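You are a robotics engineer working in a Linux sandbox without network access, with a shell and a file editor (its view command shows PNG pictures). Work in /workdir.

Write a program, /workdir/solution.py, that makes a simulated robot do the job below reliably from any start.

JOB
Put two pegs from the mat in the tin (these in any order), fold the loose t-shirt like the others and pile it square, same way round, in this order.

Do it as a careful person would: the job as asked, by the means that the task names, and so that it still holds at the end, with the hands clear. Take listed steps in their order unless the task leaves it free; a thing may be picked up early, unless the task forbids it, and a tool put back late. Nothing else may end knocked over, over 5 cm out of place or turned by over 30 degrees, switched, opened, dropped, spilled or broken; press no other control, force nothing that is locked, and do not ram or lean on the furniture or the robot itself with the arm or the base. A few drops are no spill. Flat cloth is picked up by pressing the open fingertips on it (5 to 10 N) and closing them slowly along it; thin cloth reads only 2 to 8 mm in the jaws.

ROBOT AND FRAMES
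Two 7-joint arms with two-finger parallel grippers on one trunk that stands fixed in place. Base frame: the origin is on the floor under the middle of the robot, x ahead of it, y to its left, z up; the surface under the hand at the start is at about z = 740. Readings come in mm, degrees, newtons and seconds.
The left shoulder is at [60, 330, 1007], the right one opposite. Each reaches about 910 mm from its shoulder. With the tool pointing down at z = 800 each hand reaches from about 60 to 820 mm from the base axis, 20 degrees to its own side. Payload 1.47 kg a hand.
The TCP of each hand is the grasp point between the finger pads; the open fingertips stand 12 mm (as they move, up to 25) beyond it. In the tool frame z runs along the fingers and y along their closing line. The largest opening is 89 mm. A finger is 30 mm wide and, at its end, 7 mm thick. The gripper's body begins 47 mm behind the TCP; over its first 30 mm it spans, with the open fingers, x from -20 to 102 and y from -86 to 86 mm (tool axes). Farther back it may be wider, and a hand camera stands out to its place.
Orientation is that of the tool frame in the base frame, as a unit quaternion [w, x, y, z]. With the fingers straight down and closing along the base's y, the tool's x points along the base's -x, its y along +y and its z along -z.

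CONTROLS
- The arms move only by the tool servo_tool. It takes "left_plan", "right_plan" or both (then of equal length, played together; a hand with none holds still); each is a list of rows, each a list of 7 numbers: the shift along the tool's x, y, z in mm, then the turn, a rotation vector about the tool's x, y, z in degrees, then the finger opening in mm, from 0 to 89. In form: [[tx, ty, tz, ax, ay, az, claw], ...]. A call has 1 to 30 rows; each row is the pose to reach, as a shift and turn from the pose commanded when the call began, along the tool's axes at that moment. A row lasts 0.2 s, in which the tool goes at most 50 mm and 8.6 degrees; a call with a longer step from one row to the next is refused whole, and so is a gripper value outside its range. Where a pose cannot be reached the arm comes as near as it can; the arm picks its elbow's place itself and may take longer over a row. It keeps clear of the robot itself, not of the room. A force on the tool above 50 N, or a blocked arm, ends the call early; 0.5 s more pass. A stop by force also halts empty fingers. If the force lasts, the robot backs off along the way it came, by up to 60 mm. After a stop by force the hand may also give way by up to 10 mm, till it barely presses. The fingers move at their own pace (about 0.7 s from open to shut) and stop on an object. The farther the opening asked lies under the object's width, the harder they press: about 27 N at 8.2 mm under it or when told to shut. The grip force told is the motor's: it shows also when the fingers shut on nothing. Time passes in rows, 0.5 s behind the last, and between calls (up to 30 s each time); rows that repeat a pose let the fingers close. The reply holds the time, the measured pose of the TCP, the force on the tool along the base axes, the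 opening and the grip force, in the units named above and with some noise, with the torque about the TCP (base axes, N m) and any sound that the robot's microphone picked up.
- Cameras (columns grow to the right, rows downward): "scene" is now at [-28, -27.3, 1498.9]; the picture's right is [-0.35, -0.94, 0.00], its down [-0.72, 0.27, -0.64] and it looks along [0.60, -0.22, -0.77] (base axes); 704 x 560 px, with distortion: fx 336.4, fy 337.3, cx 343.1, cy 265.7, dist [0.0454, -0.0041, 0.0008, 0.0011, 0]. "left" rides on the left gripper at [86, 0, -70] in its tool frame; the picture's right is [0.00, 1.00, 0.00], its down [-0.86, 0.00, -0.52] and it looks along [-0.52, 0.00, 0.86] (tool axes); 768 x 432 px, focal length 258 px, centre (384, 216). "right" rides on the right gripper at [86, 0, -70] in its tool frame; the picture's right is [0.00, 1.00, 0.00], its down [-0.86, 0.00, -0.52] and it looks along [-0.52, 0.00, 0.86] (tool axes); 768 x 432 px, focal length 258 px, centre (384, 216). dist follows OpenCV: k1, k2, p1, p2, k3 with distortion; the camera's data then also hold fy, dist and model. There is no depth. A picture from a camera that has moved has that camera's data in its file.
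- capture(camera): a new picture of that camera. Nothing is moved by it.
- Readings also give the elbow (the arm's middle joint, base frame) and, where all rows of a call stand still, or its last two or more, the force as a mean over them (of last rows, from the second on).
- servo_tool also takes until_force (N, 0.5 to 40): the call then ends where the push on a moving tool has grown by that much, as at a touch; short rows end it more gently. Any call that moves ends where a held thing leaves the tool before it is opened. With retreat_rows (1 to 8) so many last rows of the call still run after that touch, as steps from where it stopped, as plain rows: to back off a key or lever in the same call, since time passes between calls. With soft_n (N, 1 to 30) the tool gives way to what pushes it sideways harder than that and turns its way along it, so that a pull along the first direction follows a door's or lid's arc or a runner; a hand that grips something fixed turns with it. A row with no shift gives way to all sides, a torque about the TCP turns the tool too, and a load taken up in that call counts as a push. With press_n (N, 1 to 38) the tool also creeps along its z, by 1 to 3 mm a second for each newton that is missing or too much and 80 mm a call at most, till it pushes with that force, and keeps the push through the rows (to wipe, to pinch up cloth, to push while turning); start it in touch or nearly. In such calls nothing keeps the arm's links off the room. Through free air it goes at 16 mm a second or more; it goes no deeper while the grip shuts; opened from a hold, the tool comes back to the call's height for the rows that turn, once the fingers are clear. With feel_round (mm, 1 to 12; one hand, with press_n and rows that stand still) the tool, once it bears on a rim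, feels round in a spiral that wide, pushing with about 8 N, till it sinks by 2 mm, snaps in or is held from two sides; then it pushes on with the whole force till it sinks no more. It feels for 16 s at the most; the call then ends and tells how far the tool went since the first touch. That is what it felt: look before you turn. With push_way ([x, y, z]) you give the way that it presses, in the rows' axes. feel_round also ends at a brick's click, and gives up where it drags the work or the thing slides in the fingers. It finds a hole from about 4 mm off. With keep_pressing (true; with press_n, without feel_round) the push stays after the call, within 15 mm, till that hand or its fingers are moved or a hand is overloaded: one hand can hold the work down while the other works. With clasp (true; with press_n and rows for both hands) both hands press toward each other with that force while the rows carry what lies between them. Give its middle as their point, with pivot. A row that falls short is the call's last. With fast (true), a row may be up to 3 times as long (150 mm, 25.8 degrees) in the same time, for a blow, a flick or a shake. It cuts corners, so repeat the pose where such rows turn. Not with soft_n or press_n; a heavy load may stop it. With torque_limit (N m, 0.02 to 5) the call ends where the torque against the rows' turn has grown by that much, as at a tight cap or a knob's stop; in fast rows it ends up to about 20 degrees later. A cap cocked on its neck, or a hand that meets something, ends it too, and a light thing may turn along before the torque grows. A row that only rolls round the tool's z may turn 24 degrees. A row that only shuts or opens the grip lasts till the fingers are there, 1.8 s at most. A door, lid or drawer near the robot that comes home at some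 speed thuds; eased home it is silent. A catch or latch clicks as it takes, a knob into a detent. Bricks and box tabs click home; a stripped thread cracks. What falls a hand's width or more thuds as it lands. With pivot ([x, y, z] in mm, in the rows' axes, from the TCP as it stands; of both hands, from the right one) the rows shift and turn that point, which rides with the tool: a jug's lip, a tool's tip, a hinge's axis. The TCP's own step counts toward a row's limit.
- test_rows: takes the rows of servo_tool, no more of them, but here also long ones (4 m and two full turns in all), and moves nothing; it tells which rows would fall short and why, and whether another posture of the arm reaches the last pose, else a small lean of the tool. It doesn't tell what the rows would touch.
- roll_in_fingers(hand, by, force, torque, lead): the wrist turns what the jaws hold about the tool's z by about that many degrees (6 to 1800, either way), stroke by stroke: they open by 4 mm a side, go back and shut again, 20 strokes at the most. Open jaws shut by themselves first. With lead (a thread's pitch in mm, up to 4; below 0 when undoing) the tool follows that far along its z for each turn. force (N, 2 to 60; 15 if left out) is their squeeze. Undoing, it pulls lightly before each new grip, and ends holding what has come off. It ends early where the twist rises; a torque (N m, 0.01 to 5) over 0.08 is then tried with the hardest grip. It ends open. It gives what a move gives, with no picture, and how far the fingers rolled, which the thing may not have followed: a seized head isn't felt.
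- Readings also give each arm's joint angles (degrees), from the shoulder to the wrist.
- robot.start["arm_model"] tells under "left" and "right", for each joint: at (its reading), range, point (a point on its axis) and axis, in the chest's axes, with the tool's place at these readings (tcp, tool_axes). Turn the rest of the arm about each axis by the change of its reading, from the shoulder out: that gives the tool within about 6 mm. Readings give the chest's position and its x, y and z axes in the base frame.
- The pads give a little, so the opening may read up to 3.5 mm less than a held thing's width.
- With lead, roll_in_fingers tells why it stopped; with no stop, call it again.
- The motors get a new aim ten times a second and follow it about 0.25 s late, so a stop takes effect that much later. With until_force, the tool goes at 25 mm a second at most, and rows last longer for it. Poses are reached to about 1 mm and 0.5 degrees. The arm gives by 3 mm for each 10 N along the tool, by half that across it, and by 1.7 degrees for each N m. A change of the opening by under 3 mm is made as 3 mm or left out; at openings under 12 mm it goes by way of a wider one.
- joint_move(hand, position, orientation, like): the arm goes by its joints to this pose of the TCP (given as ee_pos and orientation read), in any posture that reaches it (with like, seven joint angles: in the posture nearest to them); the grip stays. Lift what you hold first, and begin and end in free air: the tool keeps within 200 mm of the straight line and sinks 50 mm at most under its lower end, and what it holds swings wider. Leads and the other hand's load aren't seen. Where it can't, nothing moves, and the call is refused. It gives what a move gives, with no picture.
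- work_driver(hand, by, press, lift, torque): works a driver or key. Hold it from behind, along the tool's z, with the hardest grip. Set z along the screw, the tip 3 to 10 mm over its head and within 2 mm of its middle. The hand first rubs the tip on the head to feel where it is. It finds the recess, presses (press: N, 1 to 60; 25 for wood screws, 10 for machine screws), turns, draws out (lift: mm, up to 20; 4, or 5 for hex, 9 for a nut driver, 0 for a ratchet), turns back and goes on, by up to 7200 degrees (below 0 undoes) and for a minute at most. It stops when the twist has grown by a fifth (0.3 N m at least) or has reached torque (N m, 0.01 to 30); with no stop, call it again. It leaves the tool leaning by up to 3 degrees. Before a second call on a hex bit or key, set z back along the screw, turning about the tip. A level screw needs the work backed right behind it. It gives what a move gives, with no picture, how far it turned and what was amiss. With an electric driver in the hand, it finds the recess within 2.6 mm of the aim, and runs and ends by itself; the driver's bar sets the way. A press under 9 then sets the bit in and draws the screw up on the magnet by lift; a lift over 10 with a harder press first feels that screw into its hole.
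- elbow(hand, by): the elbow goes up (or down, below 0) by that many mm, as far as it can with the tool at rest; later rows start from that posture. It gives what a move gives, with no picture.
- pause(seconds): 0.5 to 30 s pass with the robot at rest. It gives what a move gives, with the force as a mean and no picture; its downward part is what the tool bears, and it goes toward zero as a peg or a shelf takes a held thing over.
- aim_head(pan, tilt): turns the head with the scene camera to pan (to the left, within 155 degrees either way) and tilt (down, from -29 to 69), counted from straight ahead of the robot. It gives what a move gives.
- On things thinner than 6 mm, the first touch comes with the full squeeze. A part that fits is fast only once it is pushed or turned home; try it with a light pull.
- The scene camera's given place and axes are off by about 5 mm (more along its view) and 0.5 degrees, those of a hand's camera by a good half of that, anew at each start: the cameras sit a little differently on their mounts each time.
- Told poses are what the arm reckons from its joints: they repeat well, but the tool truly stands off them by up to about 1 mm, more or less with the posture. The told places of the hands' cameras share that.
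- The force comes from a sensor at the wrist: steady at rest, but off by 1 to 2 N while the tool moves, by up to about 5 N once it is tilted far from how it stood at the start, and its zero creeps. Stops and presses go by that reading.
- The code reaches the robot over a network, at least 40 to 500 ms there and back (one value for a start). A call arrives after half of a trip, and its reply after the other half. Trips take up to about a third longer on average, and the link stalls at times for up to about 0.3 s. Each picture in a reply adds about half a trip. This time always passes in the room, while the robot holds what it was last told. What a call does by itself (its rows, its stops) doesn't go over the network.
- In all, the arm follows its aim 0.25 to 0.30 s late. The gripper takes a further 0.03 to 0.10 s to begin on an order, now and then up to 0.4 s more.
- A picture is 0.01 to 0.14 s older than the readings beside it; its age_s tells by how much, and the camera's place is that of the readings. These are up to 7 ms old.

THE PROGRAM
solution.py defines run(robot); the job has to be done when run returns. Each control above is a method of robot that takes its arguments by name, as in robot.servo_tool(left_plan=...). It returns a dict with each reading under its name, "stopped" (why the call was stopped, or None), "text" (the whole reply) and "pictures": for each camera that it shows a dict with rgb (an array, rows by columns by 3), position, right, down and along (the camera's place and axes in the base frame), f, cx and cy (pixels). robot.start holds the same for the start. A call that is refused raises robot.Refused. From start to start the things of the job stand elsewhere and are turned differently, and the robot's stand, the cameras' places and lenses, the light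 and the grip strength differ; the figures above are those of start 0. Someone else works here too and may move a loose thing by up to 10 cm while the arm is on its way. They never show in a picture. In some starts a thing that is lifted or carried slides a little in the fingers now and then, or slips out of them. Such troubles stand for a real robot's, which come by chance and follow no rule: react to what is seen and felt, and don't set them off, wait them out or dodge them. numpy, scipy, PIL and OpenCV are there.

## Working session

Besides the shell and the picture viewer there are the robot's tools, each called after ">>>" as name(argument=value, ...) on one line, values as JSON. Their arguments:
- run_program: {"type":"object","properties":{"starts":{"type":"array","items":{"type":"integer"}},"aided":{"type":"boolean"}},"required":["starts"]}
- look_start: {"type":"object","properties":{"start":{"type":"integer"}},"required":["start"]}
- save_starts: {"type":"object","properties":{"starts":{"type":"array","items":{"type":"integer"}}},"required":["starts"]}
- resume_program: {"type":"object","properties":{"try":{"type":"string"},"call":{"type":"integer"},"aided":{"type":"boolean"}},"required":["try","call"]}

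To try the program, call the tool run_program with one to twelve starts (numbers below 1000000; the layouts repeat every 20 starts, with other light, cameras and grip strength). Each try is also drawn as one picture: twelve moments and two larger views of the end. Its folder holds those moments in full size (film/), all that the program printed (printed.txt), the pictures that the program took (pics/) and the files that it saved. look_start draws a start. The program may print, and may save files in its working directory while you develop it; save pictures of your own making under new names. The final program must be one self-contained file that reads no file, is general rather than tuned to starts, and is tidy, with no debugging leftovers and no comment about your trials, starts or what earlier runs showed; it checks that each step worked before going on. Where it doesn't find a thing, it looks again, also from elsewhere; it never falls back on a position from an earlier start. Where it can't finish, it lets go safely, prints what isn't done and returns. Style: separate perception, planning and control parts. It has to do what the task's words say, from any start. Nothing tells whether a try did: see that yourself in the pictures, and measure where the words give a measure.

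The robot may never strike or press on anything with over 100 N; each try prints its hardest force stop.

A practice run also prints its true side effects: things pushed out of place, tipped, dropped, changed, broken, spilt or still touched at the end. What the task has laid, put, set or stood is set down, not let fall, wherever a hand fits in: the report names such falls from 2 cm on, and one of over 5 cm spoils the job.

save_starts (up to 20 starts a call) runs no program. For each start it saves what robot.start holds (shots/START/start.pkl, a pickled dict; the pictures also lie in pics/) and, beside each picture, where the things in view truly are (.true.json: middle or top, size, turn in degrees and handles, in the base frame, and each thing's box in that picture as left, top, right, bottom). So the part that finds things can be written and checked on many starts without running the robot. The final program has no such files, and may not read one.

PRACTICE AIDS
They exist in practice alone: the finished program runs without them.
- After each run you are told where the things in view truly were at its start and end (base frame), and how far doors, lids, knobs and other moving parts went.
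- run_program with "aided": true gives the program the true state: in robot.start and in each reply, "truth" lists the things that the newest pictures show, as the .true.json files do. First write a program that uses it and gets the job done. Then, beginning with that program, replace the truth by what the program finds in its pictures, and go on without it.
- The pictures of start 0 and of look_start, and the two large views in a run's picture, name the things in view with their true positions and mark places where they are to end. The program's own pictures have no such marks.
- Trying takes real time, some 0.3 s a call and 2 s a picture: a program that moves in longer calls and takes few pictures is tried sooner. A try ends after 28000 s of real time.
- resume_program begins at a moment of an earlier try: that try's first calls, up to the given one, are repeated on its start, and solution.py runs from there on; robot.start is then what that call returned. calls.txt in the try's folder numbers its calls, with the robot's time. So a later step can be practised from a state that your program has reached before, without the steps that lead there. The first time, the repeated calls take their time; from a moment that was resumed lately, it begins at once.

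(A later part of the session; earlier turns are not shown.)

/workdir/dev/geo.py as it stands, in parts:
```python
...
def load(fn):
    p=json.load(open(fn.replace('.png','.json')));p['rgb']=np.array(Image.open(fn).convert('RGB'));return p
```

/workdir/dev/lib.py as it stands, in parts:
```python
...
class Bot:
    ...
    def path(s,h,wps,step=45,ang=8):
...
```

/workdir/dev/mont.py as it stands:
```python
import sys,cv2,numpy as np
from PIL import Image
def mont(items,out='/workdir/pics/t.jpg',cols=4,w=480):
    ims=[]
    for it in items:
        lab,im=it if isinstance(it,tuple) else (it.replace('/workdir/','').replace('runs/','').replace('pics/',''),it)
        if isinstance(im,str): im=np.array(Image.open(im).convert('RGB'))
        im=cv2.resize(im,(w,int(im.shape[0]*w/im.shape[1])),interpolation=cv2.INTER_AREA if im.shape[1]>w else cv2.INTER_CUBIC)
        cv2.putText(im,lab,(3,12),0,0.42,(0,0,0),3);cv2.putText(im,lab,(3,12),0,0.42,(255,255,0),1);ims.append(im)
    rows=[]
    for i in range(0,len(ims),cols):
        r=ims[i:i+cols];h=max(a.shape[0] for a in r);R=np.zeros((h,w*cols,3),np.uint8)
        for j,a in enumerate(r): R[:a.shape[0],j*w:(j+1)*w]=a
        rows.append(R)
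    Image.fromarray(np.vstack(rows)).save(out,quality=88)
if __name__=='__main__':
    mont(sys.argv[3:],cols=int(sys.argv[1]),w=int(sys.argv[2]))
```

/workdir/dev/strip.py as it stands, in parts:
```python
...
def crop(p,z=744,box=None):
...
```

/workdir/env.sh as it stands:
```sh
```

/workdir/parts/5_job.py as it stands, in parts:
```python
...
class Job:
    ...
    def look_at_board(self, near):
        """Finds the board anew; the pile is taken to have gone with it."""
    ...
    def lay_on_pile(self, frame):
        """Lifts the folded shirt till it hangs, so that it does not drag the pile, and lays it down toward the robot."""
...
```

```bash
cd /workdir; sed -n 176,250p runs/024_start82/log.txt | grep -v "  pic\|  = " | sed 's/gap [0-9.]* F \[[^]]*\]//g' | cut -c1-230; cat dev/lib.py | head -80
```

```text
[2371|276.3|c148] pinch.pinch 3 r [436,-444,772]  q [-112,-96,86,138,92,97,32]; 
[2423|283.6|c149] pinch.press 7 press_n r [438,-444,769]  q [-112,-96,87,138,92,96,32]; 
[2464|286.9|c150] spread.take_lowest_corner 13 r [420,-253,1310]  q [-118,-43,44,54,61,144,62]; 
[2492|290.4|c152] spread.take_lowest_corner 11 l [429,-160,959]  q [20,15,34,112,-10,32,-2]; r [471,-539,1003]  q [-136,-69,66,108,62,104,18]; 
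[2511|292.6|c155] pinch.pinch 3 fast l [466,-210,840]  q [37,52,28,65,-23,68,-15]; 
[2520|293.9|c156] pinch.pinch 3 l [465,-210,770]  q [38,58,26,67,-25,61,-14]; 
[2543|297.0|c157] pinch.press 7 press_n l [466,-213,767]  q [38,58,26,67,-25,60,-14]; 
[2558|299.0|c158] spread.lay_stretched 10 l [467,-211,887]  q [37,48,28,64,-22,71,-15]; r [472,-540,1004]  q [-136,-69,67,108,62,104,18];  left hand out of reach, approached as far as the arm can: row 3 (row 3: the arm would meet 
[2561|299.0|c159] PRINT Spreading the shirt again: a pose was out of reach
[2576|301.7|c160] put_cloth_down.withdraw 2 l [467,-210,888]  q [37,48,28,64,-22,71,-15];  left hand out of reach, approached as far as the arm can: row 2 (row 2: the arm would meet the other arm; short by 13.0 mm and 0.0 degrees)
[2585|303.2|c161] put_cloth_down.withdraw 3 fast l [400,90,999]  q [9,-13,24,124,6,68,-14]; 
[2599|305.5|c162] spread.put_cloth_down 8 r [557,-321,1255]  q [-135,-47,61,54,68,127,62]; 
[2625|309.0|c164] spread.put_cloth_down 12 r [382,-321,804]  q [-83,-96,81,151,85,99,36]; 
[2639|311.0|c166] put_cloth_down.withdraw 3 r [382,-322,901]  q [-88,-91,63,145,68,106,35]; 
[2641|313.5|c167] put_cloth_down.withdraw 5 fast r [464,-618,1093]  q [-127,-40,60,116,64,81,-79]; 
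[2643|315.8|c168] spread.look_at_shirt 4 fast l [400,90,1000]  q [9,-12,24,124,6,68,-14]; r [379,-402,1202]  q [-99,-66,25,122,58,108,-62]; 
[2647|318.2|c170] pinch.pinch 6 fast r [545,-437,841]  q [-123,-64,92,115,67,77,-127]; 
[2653|319.5|c171] pinch.pinch 3 r [544,-437,772]  q [-125,-68,100,116,74,72,-129]; 
[2707|326.6|c172] pinch.press 7 press_n r [543,-437,771]  q [-125,-68,100,117,74,71,-130]; 
[2732|330.0|c173] spread.take_lowest_corner 13 r [422,-248,1309]  q [-103,-33,57,57,42,133,-108]; 
[2758|334.1|c175] spread.take_lowest_corner 11 l [429,-159,960]  q [22,15,33,112,-8,31,-2]; r [472,-540,1005]  q [-123,-40,76,111,39,82,-147]; 
[2774|336.2|c178] pinch.pinch 3 fast l [370,-286,840]  q [52,56,22,57,-19,70,26]; 
[2785|338.2|c179] pinch.pinch 3 l [373,-287,771]  q [52,61,21,59,-20,63,26]; 
[2844|345.6|c180] pinch.press 7 press_n l [374,-289,768]  q [52,61,21,60,-20,62,26]; 
[2876|349.3|c181] spread.lay_stretched 11 l [473,-203,1206]  q [37,24,24,59,-13,70,12]; r [480,-569,1215]  q [-157,-29,92,61,32,114,-140]; 
[2904|352.9|c183] spread.lay_stretched 16 until_force l [474,-148,1211]  q [33,20,24,60,-10,78,8]; r [477,-622,1215]  q [-163,-29,94,61,33,108,-144]; stopped in row 10 (left hand): the force on the tool changed by as much as was a
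[2956|358.9|c185] spread.lay_stretched 21 l [326,-160,782]  q [43,33,20,107,-16,44,27]; r [328,-618,782]  q [-146,-35,102,141,54,44,-176]; 
[2977|361.7|c187] lay_stretched.let_go 3 l [326,-161,856]  q [42,26,23,104,-12,53,24]; r [327,-618,855]  q [-127,-25,79,141,34,49,-163]; 
[2980|364.0|c188] spread.look_at_shirt 7 fast l [400,90,1000]  q [21,-12,13,124,3,68,-12]; r [382,-400,1200]  q [-100,-68,25,122,59,109,-62]; 
[2985|366.6|c190] pinch.pinch 5 fast l [360,-79,899]  q [32,12,24,115,-6,54,-4]; r [584,-499,931]  q [-134,-70,80,104,74,90,-22];  left hand out of reach, approached as far as the arm can: row 3 (row 3: the arm would meet the othe
[2985|366.6|c190] PRINT Spreading the shirt again: a pose was out of reach
[2987|368.6|c191] put_cloth_down.withdraw 2 l [360,-79,899]  q [32,12,24,114,-6,55,-4]; 
[2989|370.5|c192] put_cloth_down.withdraw 2 fast l [399,90,998]  q [20,-12,14,124,3,68,-12]; 
[2991|371.7|c193] put_cloth_down.withdraw 2 r [584,-499,930]  q [-134,-70,80,104,74,90,-22]; 
[2993|373.0|c194] put_cloth_down.withdraw 3 fast r [462,-619,1096]  q [-134,-49,59,115,72,90,-82]; 
[2995|374.5|c195] spread.look_at_shirt 4 fast l [399,90,1000]  q [20,-12,14,124,3,68,-13]; r [380,-400,1200]  q [-107,-70,24,122,62,114,-65]; 
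[3000|377.2|c197] pinch.pinch 5 fast l [366,-56,911]  q [28,9,24,117,-4,56,-6]; r [583,-498,931]  q [-136,-79,74,104,82,99,-24];  left hand out of reach, approached as far as the arm can: row 3 (row 3: the arm would meet the other
[3000|377.2|c197] PRINT Spreading the shirt again: a pose was out of reach
[3002|378.4|c198] put_cloth_down.withdraw 2 l [366,-56,912]  q [28,8,24,117,-4,56,-6]; 
[3004|380.3|c199] put_cloth_down.withdraw 2 fast l [399,90,999]  q [19,-12,15,124,4,68,-12]; 
[3008|382.4|c200] put_cloth_down.withdraw 2 r [582,-499,930]  q [-136,-79,74,104,82,99,-24]; 
[3010|383.7|c201] put_cloth_down.withdraw 3 fast r [460,-619,1096]  q [-142,-59,57,115,79,101,-84]; 
[3012|385.4|c202] spread.look_at_shirt 4 fast l [400,90,1001]  q [19,-12,15,124,3,68,-13]; r [382,-399,1201]  q [-116,-74,24,121,66,122,-69]; 
[3017|388.0|c204] pinch.pinch 5 fast l [358,-55,916]  q [27,7,26,118,-4,56,16]; r [582,-499,932]  q [-139,-87,68,104,89,107,-24];  left hand out of reach, approached as far as the arm can: row 3 (row 3: the arm would meet the othe
[3017|388.0|c204] PRINT Spreading the shirt again: a pose was out of reach
[3019|389.3|c205] put_cloth_down.withdraw 2 l [358,-54,916]  q [27,7,26,118,-4,56,16]; 
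[3021|390.6|c206] put_cloth_down.withdraw 2 fast l [401,91,1000]  q [17,-12,17,124,4,68,-13]; 
[3023|392.6|c207] put_cloth_down.withdraw 2 r [582,-499,931]  q [-139,-87,68,104,89,107,-24]; 
import time, math
import numpy as np, cv2
from scipy.spatial.transform import Rotation as Rot, Slerp
DOWN=np.array([[-1.,0,0],[0,1,0],[0,0,-1]])
def rz(a): return Rot.from_euler('z',a,degrees=True).as_matrix()
def tool(yaw=0,tilt=0,tdir=0):
    """fingers down, turned by yaw; fingertips leaning by tilt toward heading tdir"""
    t=math.radians(tdir)
    ax=np.array([math.sin(t),-math.cos(t),0])
    return Rot.from_rotvec(ax*math.radians(tilt)).as_matrix()@rz(yaw)@DOWN
def quat(R):
    q=Rot.from_matrix(R).as_quat();return [float(q[3]),float(q[0]),float(q[1]),float(q[2])]
class Bot:
    def __init__(s,robot):
        s.r=robot;s.last=robot.start;s.t0=time.time()
        s.claw={h:(89. if robot.start[h+'_grasp_force']<3 else 0.) for h in('left','right')}
    def pos(s,h): return np.array(s.last[h+'_ee_pos'],float)
    def rot(s,h):
        w,x,y,z=s.last[h+'_orientation'];return Rot.from_quat([x,y,z,w]).as_matrix()
    def note(s,tag,h=None):
        l=s.last
        for h in ([h] if h else ('left','right')):
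            print(f"[{tag}] real {time.time()-s.t0:.0f} t {l['time']} {h} {l[h+'_ee_pos']} F {l[h+'_ft_force']} gap {l[h+'_finger_gap']} g {l[h+'_grasp_force']} q {l[h+'_joint angles']} stop {l['stopped']}")
    def path(s,h,wps,step=45,ang=8):
        p,R,c=s.pos(h),s.rot(h),s.claw[h];out=[]
        for w in wps:
            p1=p if w.get('p') is None else np.array(w['p'],float)
            R1=R if w.get('R') is None else w['R'];c1=w.get('c',c)
            rv=Rot.from_matrix(R.T@R1).as_rotvec()
            n=w.get('n') or max(1,math.ceil(np.linalg.norm(p1-p)/w.get('step',step)),math.ceil(np.degrees(np.linalg.norm(rv))/ang))
            for i in range(1,n+1):
                u=i/n;out.append((p+(p1-p)*u,R@Rot.from_rotvec(rv*u).as_matrix(),c+(c1-c)*u))
            p,R,c=p1,R1,c1
        return out
    def rows(s,h,poses):
        p,R=s.pos(h),s.rot(h)
        return [[*map(float,R.T@(a-p)),*map(float,Rot.from_matrix(R.T@b).as_rotvec(degrees=True)),float(c)] for a,b,c in poses]
    def go(s,left=None,right=None,step=45,ang=8,**kw):
        P={h:s.path(h,w if isinstance(w,list) else [w],step,ang) for h,w in(('left',left),('right',right)) if w is not None}
        n=max(map(len,P.values()))
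        for h in P: P[h]+= [P[h][-1]]*(n-len(P[h]))
        for i in range(0,n,30):
            s.last=s.r.servo_tool(**{h+'_plan':s.rows(h,P[h][i:i+30]) for h in P},**kw)
            for h in P: s.claw[h]=P[h][i:i+30][-1][2]
            if s.last['stopped']: break
        return s.last
    def jm(s,h,p,R,like=None):
        kw={} if like is None else {'like':list(map(float,like))}
        s.last=s.r.joint_move(hand=h,position=list(map(float,p)),orientation=quat(R),**kw);return s.last
    def cap(s,c):
        r=s.r.capture(camera=c);s.lastcap=r
        return r['pictures'][c]
class Arm:
    def __init__(s,m,chest=(0,0,1007)):
        s.at=np.array(m['at']);s.rng=np.array(m['range']);s.pt=np.array(m['point'])+chest
        s.ax=np.array(m['axis']);s.ax/=np.linalg.norm(s.ax,axis=1)[:,None]
        s.tcp=np.array(m['tcp'])+chest;s.R0=Rot.from_matrix(np.array(m['tool_axes']).T).as_matrix()
    def fk(s,q):
        R=np.eye(3);t=np.zeros(3);pts=[];axs=[]
        for i in range(7):
            pts.append(R@s.pt[i]+t);axs.append(R@s.ax[i])
            Ri=cv2.Rodrigues(s.ax[i]*math.radians(q[i]-s.at[i]))[0]
            t=t+R@(s.pt[i]-Ri@s.pt[i]);R=R@Ri
        return R@s.tcp+t,R@s.R0,np.array(pts),np.array(axs)
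    def ik(s,p,R,q0,it=80,ref=None):
        q=np.array(q0,float)
        for _ in range(it):
            p1,R1,pts,axs=s.fk(q)
            e=np.r_[p-p1,300*cv2.Rodrigues(R@R1.T)[0].ravel()]
            if np.linalg.norm(e)<0.3 and ref is None: break
            J=np.vstack([np.cross(axs,p1-pts).T,300*axs.T])
            Ji=J.T@np.linalg.inv(J@J.T+400*np.eye(6))
            d=np.degrees(Ji@e)
            if ref is not None: d+=(np.eye(7)-np.linalg.pinv(J)@J)@(np.array(ref)-q)*0.3
            q=np.clip(q+d*min(1,15/max(1e-9,abs(d).max())),s.rng[:,0]+2,s.rng[:,1]-2)
        return q,np.linalg.norm(e)
```

```bash
cd /workdir; for s in 82 93 98; do echo == $s; grep -n "joint\|find_pile\|look_at_shirt" runs/024_start$s/log.txt | grep -v "  pic\|  = " | sed 's/gap [0-9.]* F \[[^]]*\]//g' | cut -c1-200 | head -14;  done; python3 - <<'E'
import pickle,numpy as np
s=pickle.load(open('/workdir/shots/0/start.pkl','rb'))
for k,v in s['arm_model']['right'].items(): print(k,v)
print([k for k in s])
E
```

```text
== 82
1:[6|3.8|c1] joint l [400,90,1000]  q [35,-12,0,124,0,68,-10]; 
2:[13|8.1|c2] joint r [380,-400,1200]  q [-18,-49,0,129,10,70,-19]; 
39:[108|50.2|c29] find_pile 6 fast l [400,90,1000]  q [42,-11,-7,124,-1,68,-9]; r [380,-400,1200]  q [-18,-49,0,129,10,70,-19]; 
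42:[112|52.4|c31] find_pile 5 fast r [452,-796,1096]  q [-23,16,-42,88,41,70,-75]; 
43:[116|54.2|c32] joint r [452,-796,1096]  q [-61,12,3,89,28,65,-68]; 
48:[121|56.4|c34] spread.look_at_shirt 5 fast l [400,90,1000]  q [42,-11,-6,124,-2,68,-9]; r [379,-400,1199]  q [-52,-52,15,128,32,79,-39]; 
68:[757|100.0|c54] spread.look_at_shirt 7 fast l [400,90,1000]  q [41,-12,-5,124,-1,68,-9]; r [378,-400,1200]  q [-63,-55,19,127,38,84,-45]; 
84:[1056|129.8|c67] spread.look_at_shirt 8 fast l [399,90,999]  q [60,-12,-23,124,-5,68,-5]; r [381,-400,1200]  q [-78,-59,23,125,47,93,-53]; 
104:[1355|159.8|c85] spread.look_at_shirt 4 fast l [400,91,999]  q [68,-13,-30,124,-7,68,-4]; r [380,-401,1201]  q [-92,-64,25,123,54,102,-59]; 
124:[1745|193.9|c104] spread.look_at_shirt 4 fast l [400,90,1000]  q [70,-14,-32,123,-8,68,-3]; r [380,-399,1198]  q [-96,-67,25,124,57,105,-61]; 
144:[2073|228.3|c123] spread.look_at_shirt 4 fast l [400,91,1000]  q [8,-13,25,124,6,68,-15]; r [382,-398,1198]  q [-94,-66,25,124,56,104,-60]; 
158:[2263|254.0|c136] spread.look_at_shirt 7 fast l [400,90,1000]  q [7,-13,26,124,6,68,-14]; r [381,-401,1200]  q [-97,-66,25,123,57,106,-61]; 
169:[2361|272.1|c145] spread.look_at_shirt 4 fast l [400,91,1000]  q [7,-13,26,124,6,68,-15]; r [378,-401,1200]  q [-110,-71,24,122,63,116,-67]; 
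193:[2643|315.8|c168] spread.look_at_shirt 4 fast l [400,90,1000]  q [9,-12,24,124,6,68,-14]; r [379,-402,1202]  q [-99,-66,25,122,58,108,-62]; 
== 93
1:[5|3.7|c1] joint l [400,91,1000]  q [34,-12,1,124,0,68,-10]; 
2:[12|8.0|c2] joint r [380,-400,1200]  q [-18,-49,0,129,10,71,-20]; 
39:[108|50.4|c29] find_pile 6 fast l [400,90,1000]  q [43,-12,-7,124,-2,68,-8]; r [380,-400,1200]  q [-18,-49,0,129,10,71,-20]; 
42:[113|52.6|c31] find_pile 5 fast r [483,-759,1097]  q [-18,12,-41,92,37,64,-69]; 
43:[115|54.5|c32] joint r [483,-760,1097]  q [-62,9,9,93,26,60,-62]; 
48:[121|56.9|c34] spread.look_at_shirt 5 fast l [400,90,1000]  q [43,-12,-7,124,-2,68,-8]; r [379,-400,1199]  q [-54,-53,16,128,33,80,-41]; 
68:[721|101.6|c54] spread.look_at_shirt 7 fast l [402,89,1001]  q [38,-11,-3,123,-1,68,-9]; r [381,-401,1201]  q [-71,-56,22,125,43,89,-49]; 
84:[1016|129.9|c67] spread.look_at_shirt 9 fast l [400,91,1000]  q [58,-12,-22,124,-5,68,-6]; r [379,-399,1199]  q [-73,-58,22,126,44,90,-50]; 
104:[1383|163.5|c85] spread.look_at_shirt 4 fast l [400,91,1000]  q [64,-13,-26,124,-6,68,-4]; r [378,-402,1201]  q [-87,-62,24,124,52,98,-57]; 
124:[1895|205.8|c105] spread.look_at_shirt 7 fast l [401,90,1000]  q [60,-12,-23,123,-5,68,-6]; r [381,-400,1201]  q [-159,54,161,128,-19,73,6]; 
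125:[1906|212.1|c106] joint r [382,-400,1201]  q [-19,-49,0,129,10,70,-20]; 
141:[2182|243.7|c119] spread.look_at_shirt 6 fast l [400,90,999]  q [63,-13,-25,124,-6,68,-5]; r [380,-400,1200]  q [-22,-49,2,129,12,71,-21]; 
155:[2317|265.7|c130] spread.look_at_shirt 6 fast l [400,89,1000]  q [60,-12,-23,124,-5,68,-5]; r [379,-400,1199]  q [-15,-49,-2,130,7,70,-17]; 
166:[2374|280.4|c138] turn_in.look_at_shirt 7 fast l [400,90,1000]  q [60,-12,-23,124,-5,68,-6]; r [380,-402,1201]  q [-57,-53,17,127,35,81,-42]; 
== 98
1:[6|3.8|c1] joint l [400,90,1000]  q [36,-11,0,124,0,68,-10]; 
2:[12|8.0|c2] joint r [380,-400,1200]  q [-18,-49,0,129,10,70,-19]; 
39:[109|52.0|c29] find_pile 6 fast l [400,89,1000]  q [46,-11,-10,123,-2,68,-8]; r [380,-400,1200]  q [-18,-49,0,129,10,70,-19]; 
42:[115|54.3|c31] find_pile 5 fast r [383,-740,1096]  q [-10,-7,-49,109,24,61,-68]; 
43:[117|55.8|c32] joint r [383,-740,1096]  q [-38,-5,-23,109,28,63,-71]; 
48:[123|58.1|c34] spread.look_at_shirt 5 fast l [400,90,1000]  q [46,-12,-10,124,-2,68,-8]; r [380,-400,1201]  q [-35,-50,8,128,21,73,-29]; 
68:[696|96.9|c54] spread.look_at_shirt 7 fast l [400,91,999]  q [41,-12,-6,124,-1,68,-9]; r [379,-400,1200]  q [-46,-51,13,128,28,77,-36]; 
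82:[945|120.7|c65] spread.look_at_shirt 7 fast l [399,90,1002]  q [33,-12,2,124,0,68,-10]; r [380,-400,1203]  q [-45,-50,12,127,27,77,-35]; 
93:[1050|135.9|c73] turn_in.look_at_shirt 7 fast l [400,90,1000]  q [33,-11,2,123,0,68,-10]; r [380,-402,1200]  q [-138,61,154,127,-34,81,19]; 
94:[1057|140.8|c74] joint r [380,-402,1200]  q [-19,-48,0,129,10,71,-20]; 
102:[1163|155.2|c82] turn_in.look_at_shirt 5 fast l [400,90,1000]  q [33,-11,2,123,0,68,-10]; r [380,-401,1200]  q [-51,-52,15,127,31,79,-39]; 
110:[1292|169.7|c90] turn_in.look_at_shirt 6 fast l [400,90,1000]  q [33,-12,2,124,0,68,-10]; r [381,-399,1200]  q [-9,-49,-5,129,3,70,-14]; 
118:[1461|187.1|c98] turn_in.look_at_shirt 6 fast l [400,90,1000]  q [33,-11,2,123,0,68,-10]; r [380,-400,1200]  q [21,-54,-19,128,-19,73,6]; 
131:[1723|209.6|c109] look_at_pack.look_at_shirt 8 fast l [401,91,999]  q [25,-12,9,124,2,68,-12]; r [522,-325,1075]  q [21,-27,-18,136,-15,40,12]; 
at [-57.95, -27.64, 42.81, 125.49, 18.99, 76.24, 156.86]
range [[-175.0, 175.0], [-116.0, 118.0], [-175.0, 175.0], [-3.0, 181.0], [-175.0, 175.0], [-95.0, 178.0], [-175.0, 175.0]]
point [[60.0, -330.0, 0.0], [60.0, -330.0, 0.0], [-12.1, -214.8, 259.6], [36.2, -224.8, 277.4], [367.9, -339.7, 267.4], [367.9, -339.7, 267.4], [437.8, -369.7, 170.5]]
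axis [[0.0, 0.0, 1.0], [0.8476, 0.5307, 0.0], [-0.2462, 0.3932, 0.8859], [0.3023, 0.8996, -0.3153], [0.8927, -0.3831, -0.2371], [0.3946, 0.9189, 0.0008], [0.0009, 0.0005, -1.0]]
slides [False, False, False, False, False, False, False]
tcp [437.9, -369.6, 20.7]
tool_axes [[-1.0, 0.0017, -0.0009], [0.0017, 1.0, 0.0005], [0.0009, 0.0005, -1.0]]
['stopped', 'text', 'time', 'left_ee_pos', 'left_orientation', 'left_ft_force', 'left_ft_torque', 'left_finger_gap', 'left_grasp_force', 'left_joint angles', 'left_elbow', 'right_ee_pos', 'right_orientation', 'right_ft_force', 'right_ft_torque', 'right_finger_gap', 'right_grasp_force', 'right_joint angles', 'right_elbow', 'chest position', 'chest axes', 'head pan, tilt', 'pictures', 'arm_model']
```

```bash
cd /workdir; ls runs/024_start98 | head -80; tail -12 runs/024_start98/log.txt | cut -c1-900; cat tmp/v2.py
```

```text
calls.txt
film
film.png
l001_put_pegs.json
l001_put_pegs.png
l002_take_peg.json
l002_take_peg.png
l003_lay_peg.json
l003_lay_peg.png
l004_put_pegs.json
l004_put_pegs.png
l005_take_peg.json
l005_take_peg.png
l006_lay_peg.json
l006_lay_peg.png
l007_put_pegs.json
l007_put_pegs.png
l013_take_lowest_corner.json
l013_take_lowest_corner.png
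l042_put_pegs.json
l042_put_pegs.png
log.txt
pics
printed.txt
r008_find_pile.json
r008_find_pile.png
r009_find_pile.json
r009_find_pile.png
r010_spread.json
r010_spread.png
r017_spread.json
r017_spread.png
r020_spread.json
r020_spread.png
r022_turn_in.json
r022_turn_in.png
r024_turn_in.json
r024_turn_in.png
r026_turn_in.json
r026_turn_in.png
r028_turn_in.json
r028_turn_in.png
r031_look_at_pack.json
r031_look_at_pack.png
r032_look_at_pack.json
r032_look_at_pack.png
r033_look_at_board.json
r033_look_at_board.png
r034_look_at_board.json
r034_look_at_board.png
r035_look_at_pack.json
r035_look_at_pack.png
r038_look_at_board.json
r038_look_at_board.png
r039_look_at_board.json
r039_look_at_board.png
r040_look_at_board.json
r040_look_at_board.png
r041_look_at_board.json
r041_look_at_board.png
s011_take_lowest_corner.json
s011_take_lowest_corner.png
s012_take_lowest_corner.json
s012_take_lowest_corner.png
s014_lay_stretched.json
s014_lay_stretched.png
s015_lay_stretched.json
s015_lay_stretched.png
s016_lay_stretched.json
s016_lay_stretched.png
s018_lay_by_hem.json
s018_lay_by_hem.png
s019_lay_by_hem.json
s019_lay_by_hem.png
s021_fold_over.json
s021_fold_over.png
s023_fold_over.json
s023_fold_over.png
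s025_fold_over.json
s025_fold_over.png
[2217|299.9|c156]   pic r040_look_at_board [[587, -705, 800], [576, -790, 799], [433, -783, 796], [484, -731, 797], [568, -758, 796]] 0.31 825.0
[2217|299.9|c156]   = find_board (F(475,-751,-0.6),248.2,309.1)
[2218|301.8|c157] check_pile.look_at_board 3 fast l [400,90,1000] gap 88.7 F [0.3,0.3,-0.5] q [69,-13,-31,124,-7,68,-4]; r [407,-751,1116] gap 88.4 F [-0.4,-0.4,-0.7] q [-67,0,7,101,29,66,-70]; 
[2220|301.8|c158]   pic r041_look_at_board [[587, -705, 800], [576, -790, 799], [433, -783, 796], [484, -731, 797], [568, -758, 796]] 0.31 825.0
[2220|301.8|c158]   = find_board (F(475,-751,-0.4),248.3,309.7)
[2220|301.8|c158]   PILE None (F(467,-754,-0.4),204.1,226.4,787.1) [27. 20. 18.  7.] {'name': 'green t-shirt', 'centre': [462.0, -755.0, 801.0], 'corners': [[363.0, -641.0, 793.0], [354.0, -875.0, 795.0], [589.0, -853.0, 796.0], [590.0, -646.0, 787.0]], 'top_z': 825.0, 'own_corners': [[587.0, -705.0, 800.0], [576.0, -790.0, 799.0], [433.0, -783.0, 796.0], [484.0, -731.0, 797.0]], 'lies_open': 0.31, 'neck': [568.0, -758.0, 796.0]}
[2222|304.5|c159] put_pegs 6 fast l [431,-31,1036] gap 88.7 F [0.1,0.4,-0.8] q [65,-6,-12,120,-34,51,71]; 
[2223|304.5|c160]   pic l042_put_pegs [[587, -705, 800], [576, -790, 799], [433, -783, 796], [484, -731, 797], [568, -758, 796]] 0.31 825.0
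[2223|304.5|c160]   = find_tin (F(564,-60,-6.6),121.1,122.1)
[2223|304.5|c160]   = find_pegs ((F(589,-62,83.7),17.9,71.8),(F(551,-57,86.6),16.7,70.0))
[2223|304.5|c160] PRINT Done.
[2223|304.5|c160] END
"""v2.py cols w run:start:regex ... : contrast-stretched top views"""
import sys,glob,re
sys.path.insert(0,'/workdir/dev')
from core import *
from geo import load
from mont import mont
it=[]
for a in sys.argv[3:]:
    run,s,pat=a.split(':')
    for f in sorted(glob.glob(f'/workdir/runs/{run}_start{s}/r[0-9]*.png')):
        if not re.search(pat,f.split('/')[-1]): continue
        p=load(f);t=p['truth'];c=np.mean(np.array(t['own_corners']+[t['neck']])[:,:2],0);z=min(t['centre'][2],800)+3
        small=t['lies_open']<0.4
        c=np.array(t['centre'][:2]) if small else np.array([540,c[1]]);R=(190,190) if small else (280,270)
        st=R[1]/300;xs=np.arange(c[0]+R[0],c[0]-R[0],-st);ys=np.arange(c[1]+R[1],c[1]-R[1],-st)
        P=np.stack(np.meshgrid(xs,ys,indexing='ij'),-1);P=np.dstack([P,np.full(P.shape[:2],z)])
        im=cv2.remap(np.ascontiguousarray(p['rgb']),project(p,P).astype(np.float32),None,cv2.INTER_CUBIC)
        m=np.median(im[250:350,250:350,1]);im=np.clip((im.astype(float)-m*0.3)*190/m,0,255).astype(np.uint8)
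        for q,l in zip(t['own_corners']+[t['neck']],'hHsSN'):
            u,v=int((ys[0]-q[1])/st),int((xs[0]-q[0])/st);cv2.circle(im,(u,v),3,(255,0,255),-1);cv2.putText(im,f'{l}{q[2]-740:.0f}',(u+4,v-4),0,0.5,(255,255,255),1)
        for k in range(0,600,int(50/st)): cv2.line(im,(k,im.shape[0]-8),(k,im.shape[0]),(0,0,0),2)
        it.append((f'{run}:{s} {f.split("/")[-1][:14]} top{t["top_z"]:.0f}',im))
mont(it,cols=int(sys.argv[1]),w=int(sys.argv[2]))
```

```bash
cd /workdir; . ./env.sh; python3 tmp/v2.py 3 600 '024:98:r028|r035|r041' '024:93:look_at_pack|board'>/dev/null; ls runs/024_start93/r0[3-9]*.png; python3 tmp/v2.py 3 600 '024:98:r028|r035|r041' "024:93:$(ls runs/024_start93 | grep '^r.*png' | grep turn_in | tail -1 | cut -c1-4)|$(ls runs/024_start93 | grep '^r.*png' | grep look_at_pack | tail -1 | cut -c1-4)|$(ls runs/024_start93 | grep '^r.*png' | grep board | tail -1 | cut -c1-4)"
```

```text
runs/024_start93/r033_spread.png
runs/024_start93/r037_spread.png
runs/024_start93/r040_spread.png
runs/024_start93/r042_turn_in.png
runs/024_start93/r044_turn_in.png
runs/024_start93/r046_turn_in.png
runs/024_start93/r048_turn_in.png
runs/024_start93/r049_take_shoulders.png
runs/024_start93/r050_take_shoulders.png
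runs/024_start93/r053_look_at_pack.png
runs/024_start93/r054_look_at_pack.png
runs/024_start93/r055_look_at_board.png
runs/024_start93/r056_look_at_board.png
runs/024_start93/r057_look_at_pack.png
runs/024_start93/r060_look_at_board.png
runs/024_start93/r061_look_at_board.png
runs/024_start93/r062_look_at_board.png
runs/024_start93/r063_look_at_board.png
```

View /workdir/pics/t.jpg

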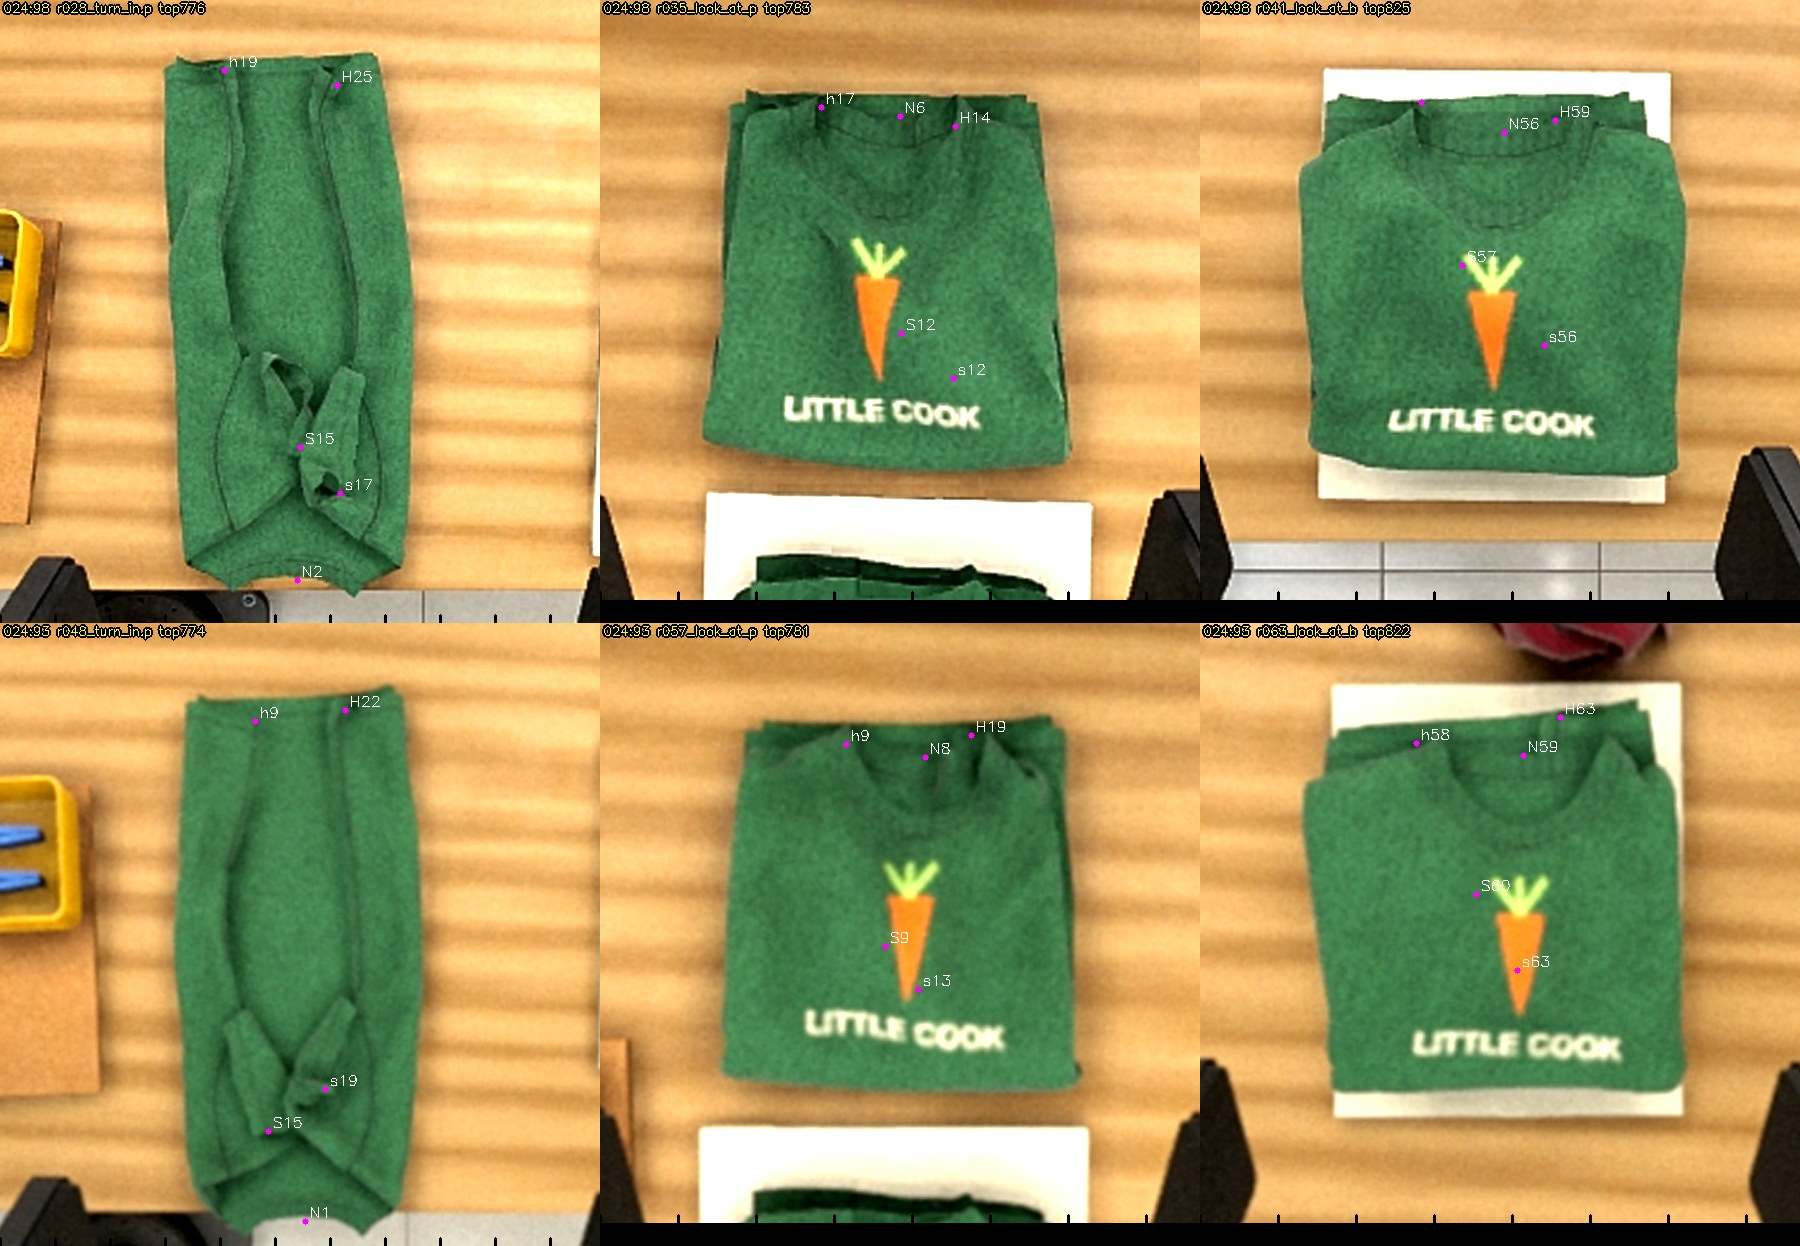

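```bash
cd /workdir; . ./env.sh; ls runs/024_start98/film runs/024_start98/pics | head -40; python3 - <<'E'
from PIL import Image
import glob
for s in (98,93):
    for f in sorted(glob.glob(f'/workdir/runs/024_start{s}/film/*'))[-3:]: print(f,Image.open(f).size)
E
```

```text
runs/024_start98/film:
00_0s.png
01_25s.png
02_52s.png
03_73s.png
04_92s.png
05_111s.png
06_131s.png
07_151s.png
08_183s.png
09_217s.png
10_257s.png
11_305s.png

runs/024_start98/pics:
000_left.json
000_left.png
000_right.json
000_right.png
000_scene.json
000_scene.png
005_left.json
005_left.png
007_left.json
007_left.png
015_left.json
015_left.png
020_left.json
020_left.png
023_left.json
023_left.png
030_left.json
030_left.png
035_left.json
035_left.png
038_right.json
038_right.png
041_right.json
041_right.png
044_right.json
/workdir/runs/024_start98/film/09_217s.png (640, 400)
/workdir/runs/024_start98/film/10_257s.png (640, 400)
/workdir/runs/024_start98/film/11_305s.png (640, 400)
/workdir/runs/024_start93/film/09_364s.png (640, 400)
/workdir/runs/024_start93/film/10_418s.png (640, 400)
/workdir/runs/024_start93/film/11_469s.png (640, 400)
```

View /workdir/runs/024_start98/film.png

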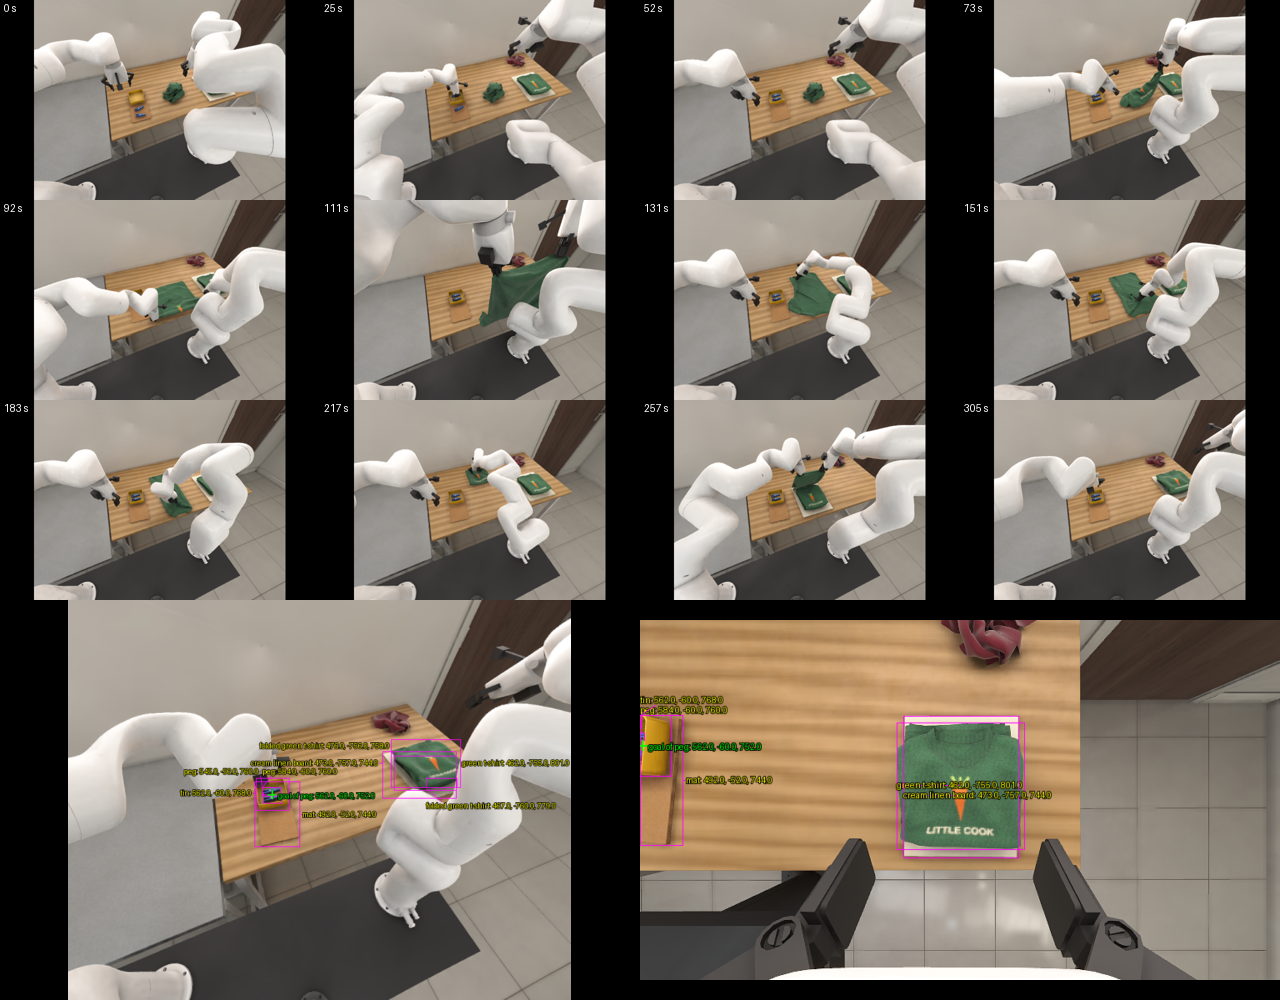

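```bash
cd /workdir; . ./env.sh; python3 - <<'E'
import sys,glob
sys.path.insert(0,'dev')
from PIL import Image
import numpy as np
from mont import mont
it=[]
for s in (98,93):
    fs=sorted(glob.glob(f'/workdir/runs/024_start{s}/s*lay_on_pile.png'))
    for f in fs:
        im=Image.open(f).crop((230,150,470,340)).resize((720,570),Image.LANCZOS);it.append((f[-28:],np.array(im)))
    f=sorted(glob.glob(f'/workdir/runs/024_start{s}/r*look_at_board.png'))[2]
    im=Image.open(f).crop((230,60,540,306)).resize((720,570),Image.LANCZOS);it.append((f[-28:],np.array(im)))
mont(it,cols=3,w=600)
E
grep -n "lay_on_pile\|take_pack\|pack_grips" runs/024_start98/log.txt | cut -c1-260
```

```text
134:[1725|209.6|c110]   = pack_grips {left:([495.7, -252.0],[0.9, 0.3],38.0,[3.9, -11.3]),right:([487.6, -420.2],[0.9, -0.4],38.0,[4.3, 11.2])}
142:[1825|221.1|c116]   = pack_grips {left:([657.7, -244.0],[0.9, 0.3],38.0,[3.9, -11.3]),right:([649.6, -412.2],[0.9, -0.4],38.0,[4.3, 11.2])}
159:[1873|243.4|c129]   = pack_grips {left:([657.6, -245.9],[0.9, 0.3],38.0,[4.1, -11.3]),right:([649.6, -412.1],[0.9, -0.3],38.0,[4.1, 11.3])}
160:[1873|243.4|c129]   = pack_grips {left:([657.6, -245.9],[0.9, 0.3],38.0,[4.1, -11.3]),right:([649.6, -412.1],[0.9, -0.3],38.0,[4.1, 11.3])}
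165:[2025|257.1|c134] pile_up.lay_on_pile 15 l [531,-252,988] gap 3.1 F [0.6,-2.3,-0.6] q [56,41,-6,62,2,54,-21]; r [518,-426,986] gap 5.1 F [0.4,1.5,-1.3] q [1,-8,-20,125,19,54,83]; 
166:[2094|260.9|c136] pile_up.lay_on_pile 13 l [357,-245,826] gap 3.1 F [1.2,-2.4,1.8] q [80,32,-18,112,-9,9,3]; r [345,-425,826] gap 5.1 F [1.4,1.0,0.9] q [0,-24,-35,168,33,30,50]; 
167:[2119|263.1|c138] lay_on_pile.let_go 3 l [340,-226,890] gap 40.5 F [0.2,0.1,-0.2] q [84,21,-21,117,-11,16,4]; r [328,-441,891] gap 40.1 F [0.1,-1.1,-0.8] q [-14,-38,-29,165,17,46,62]; 
```

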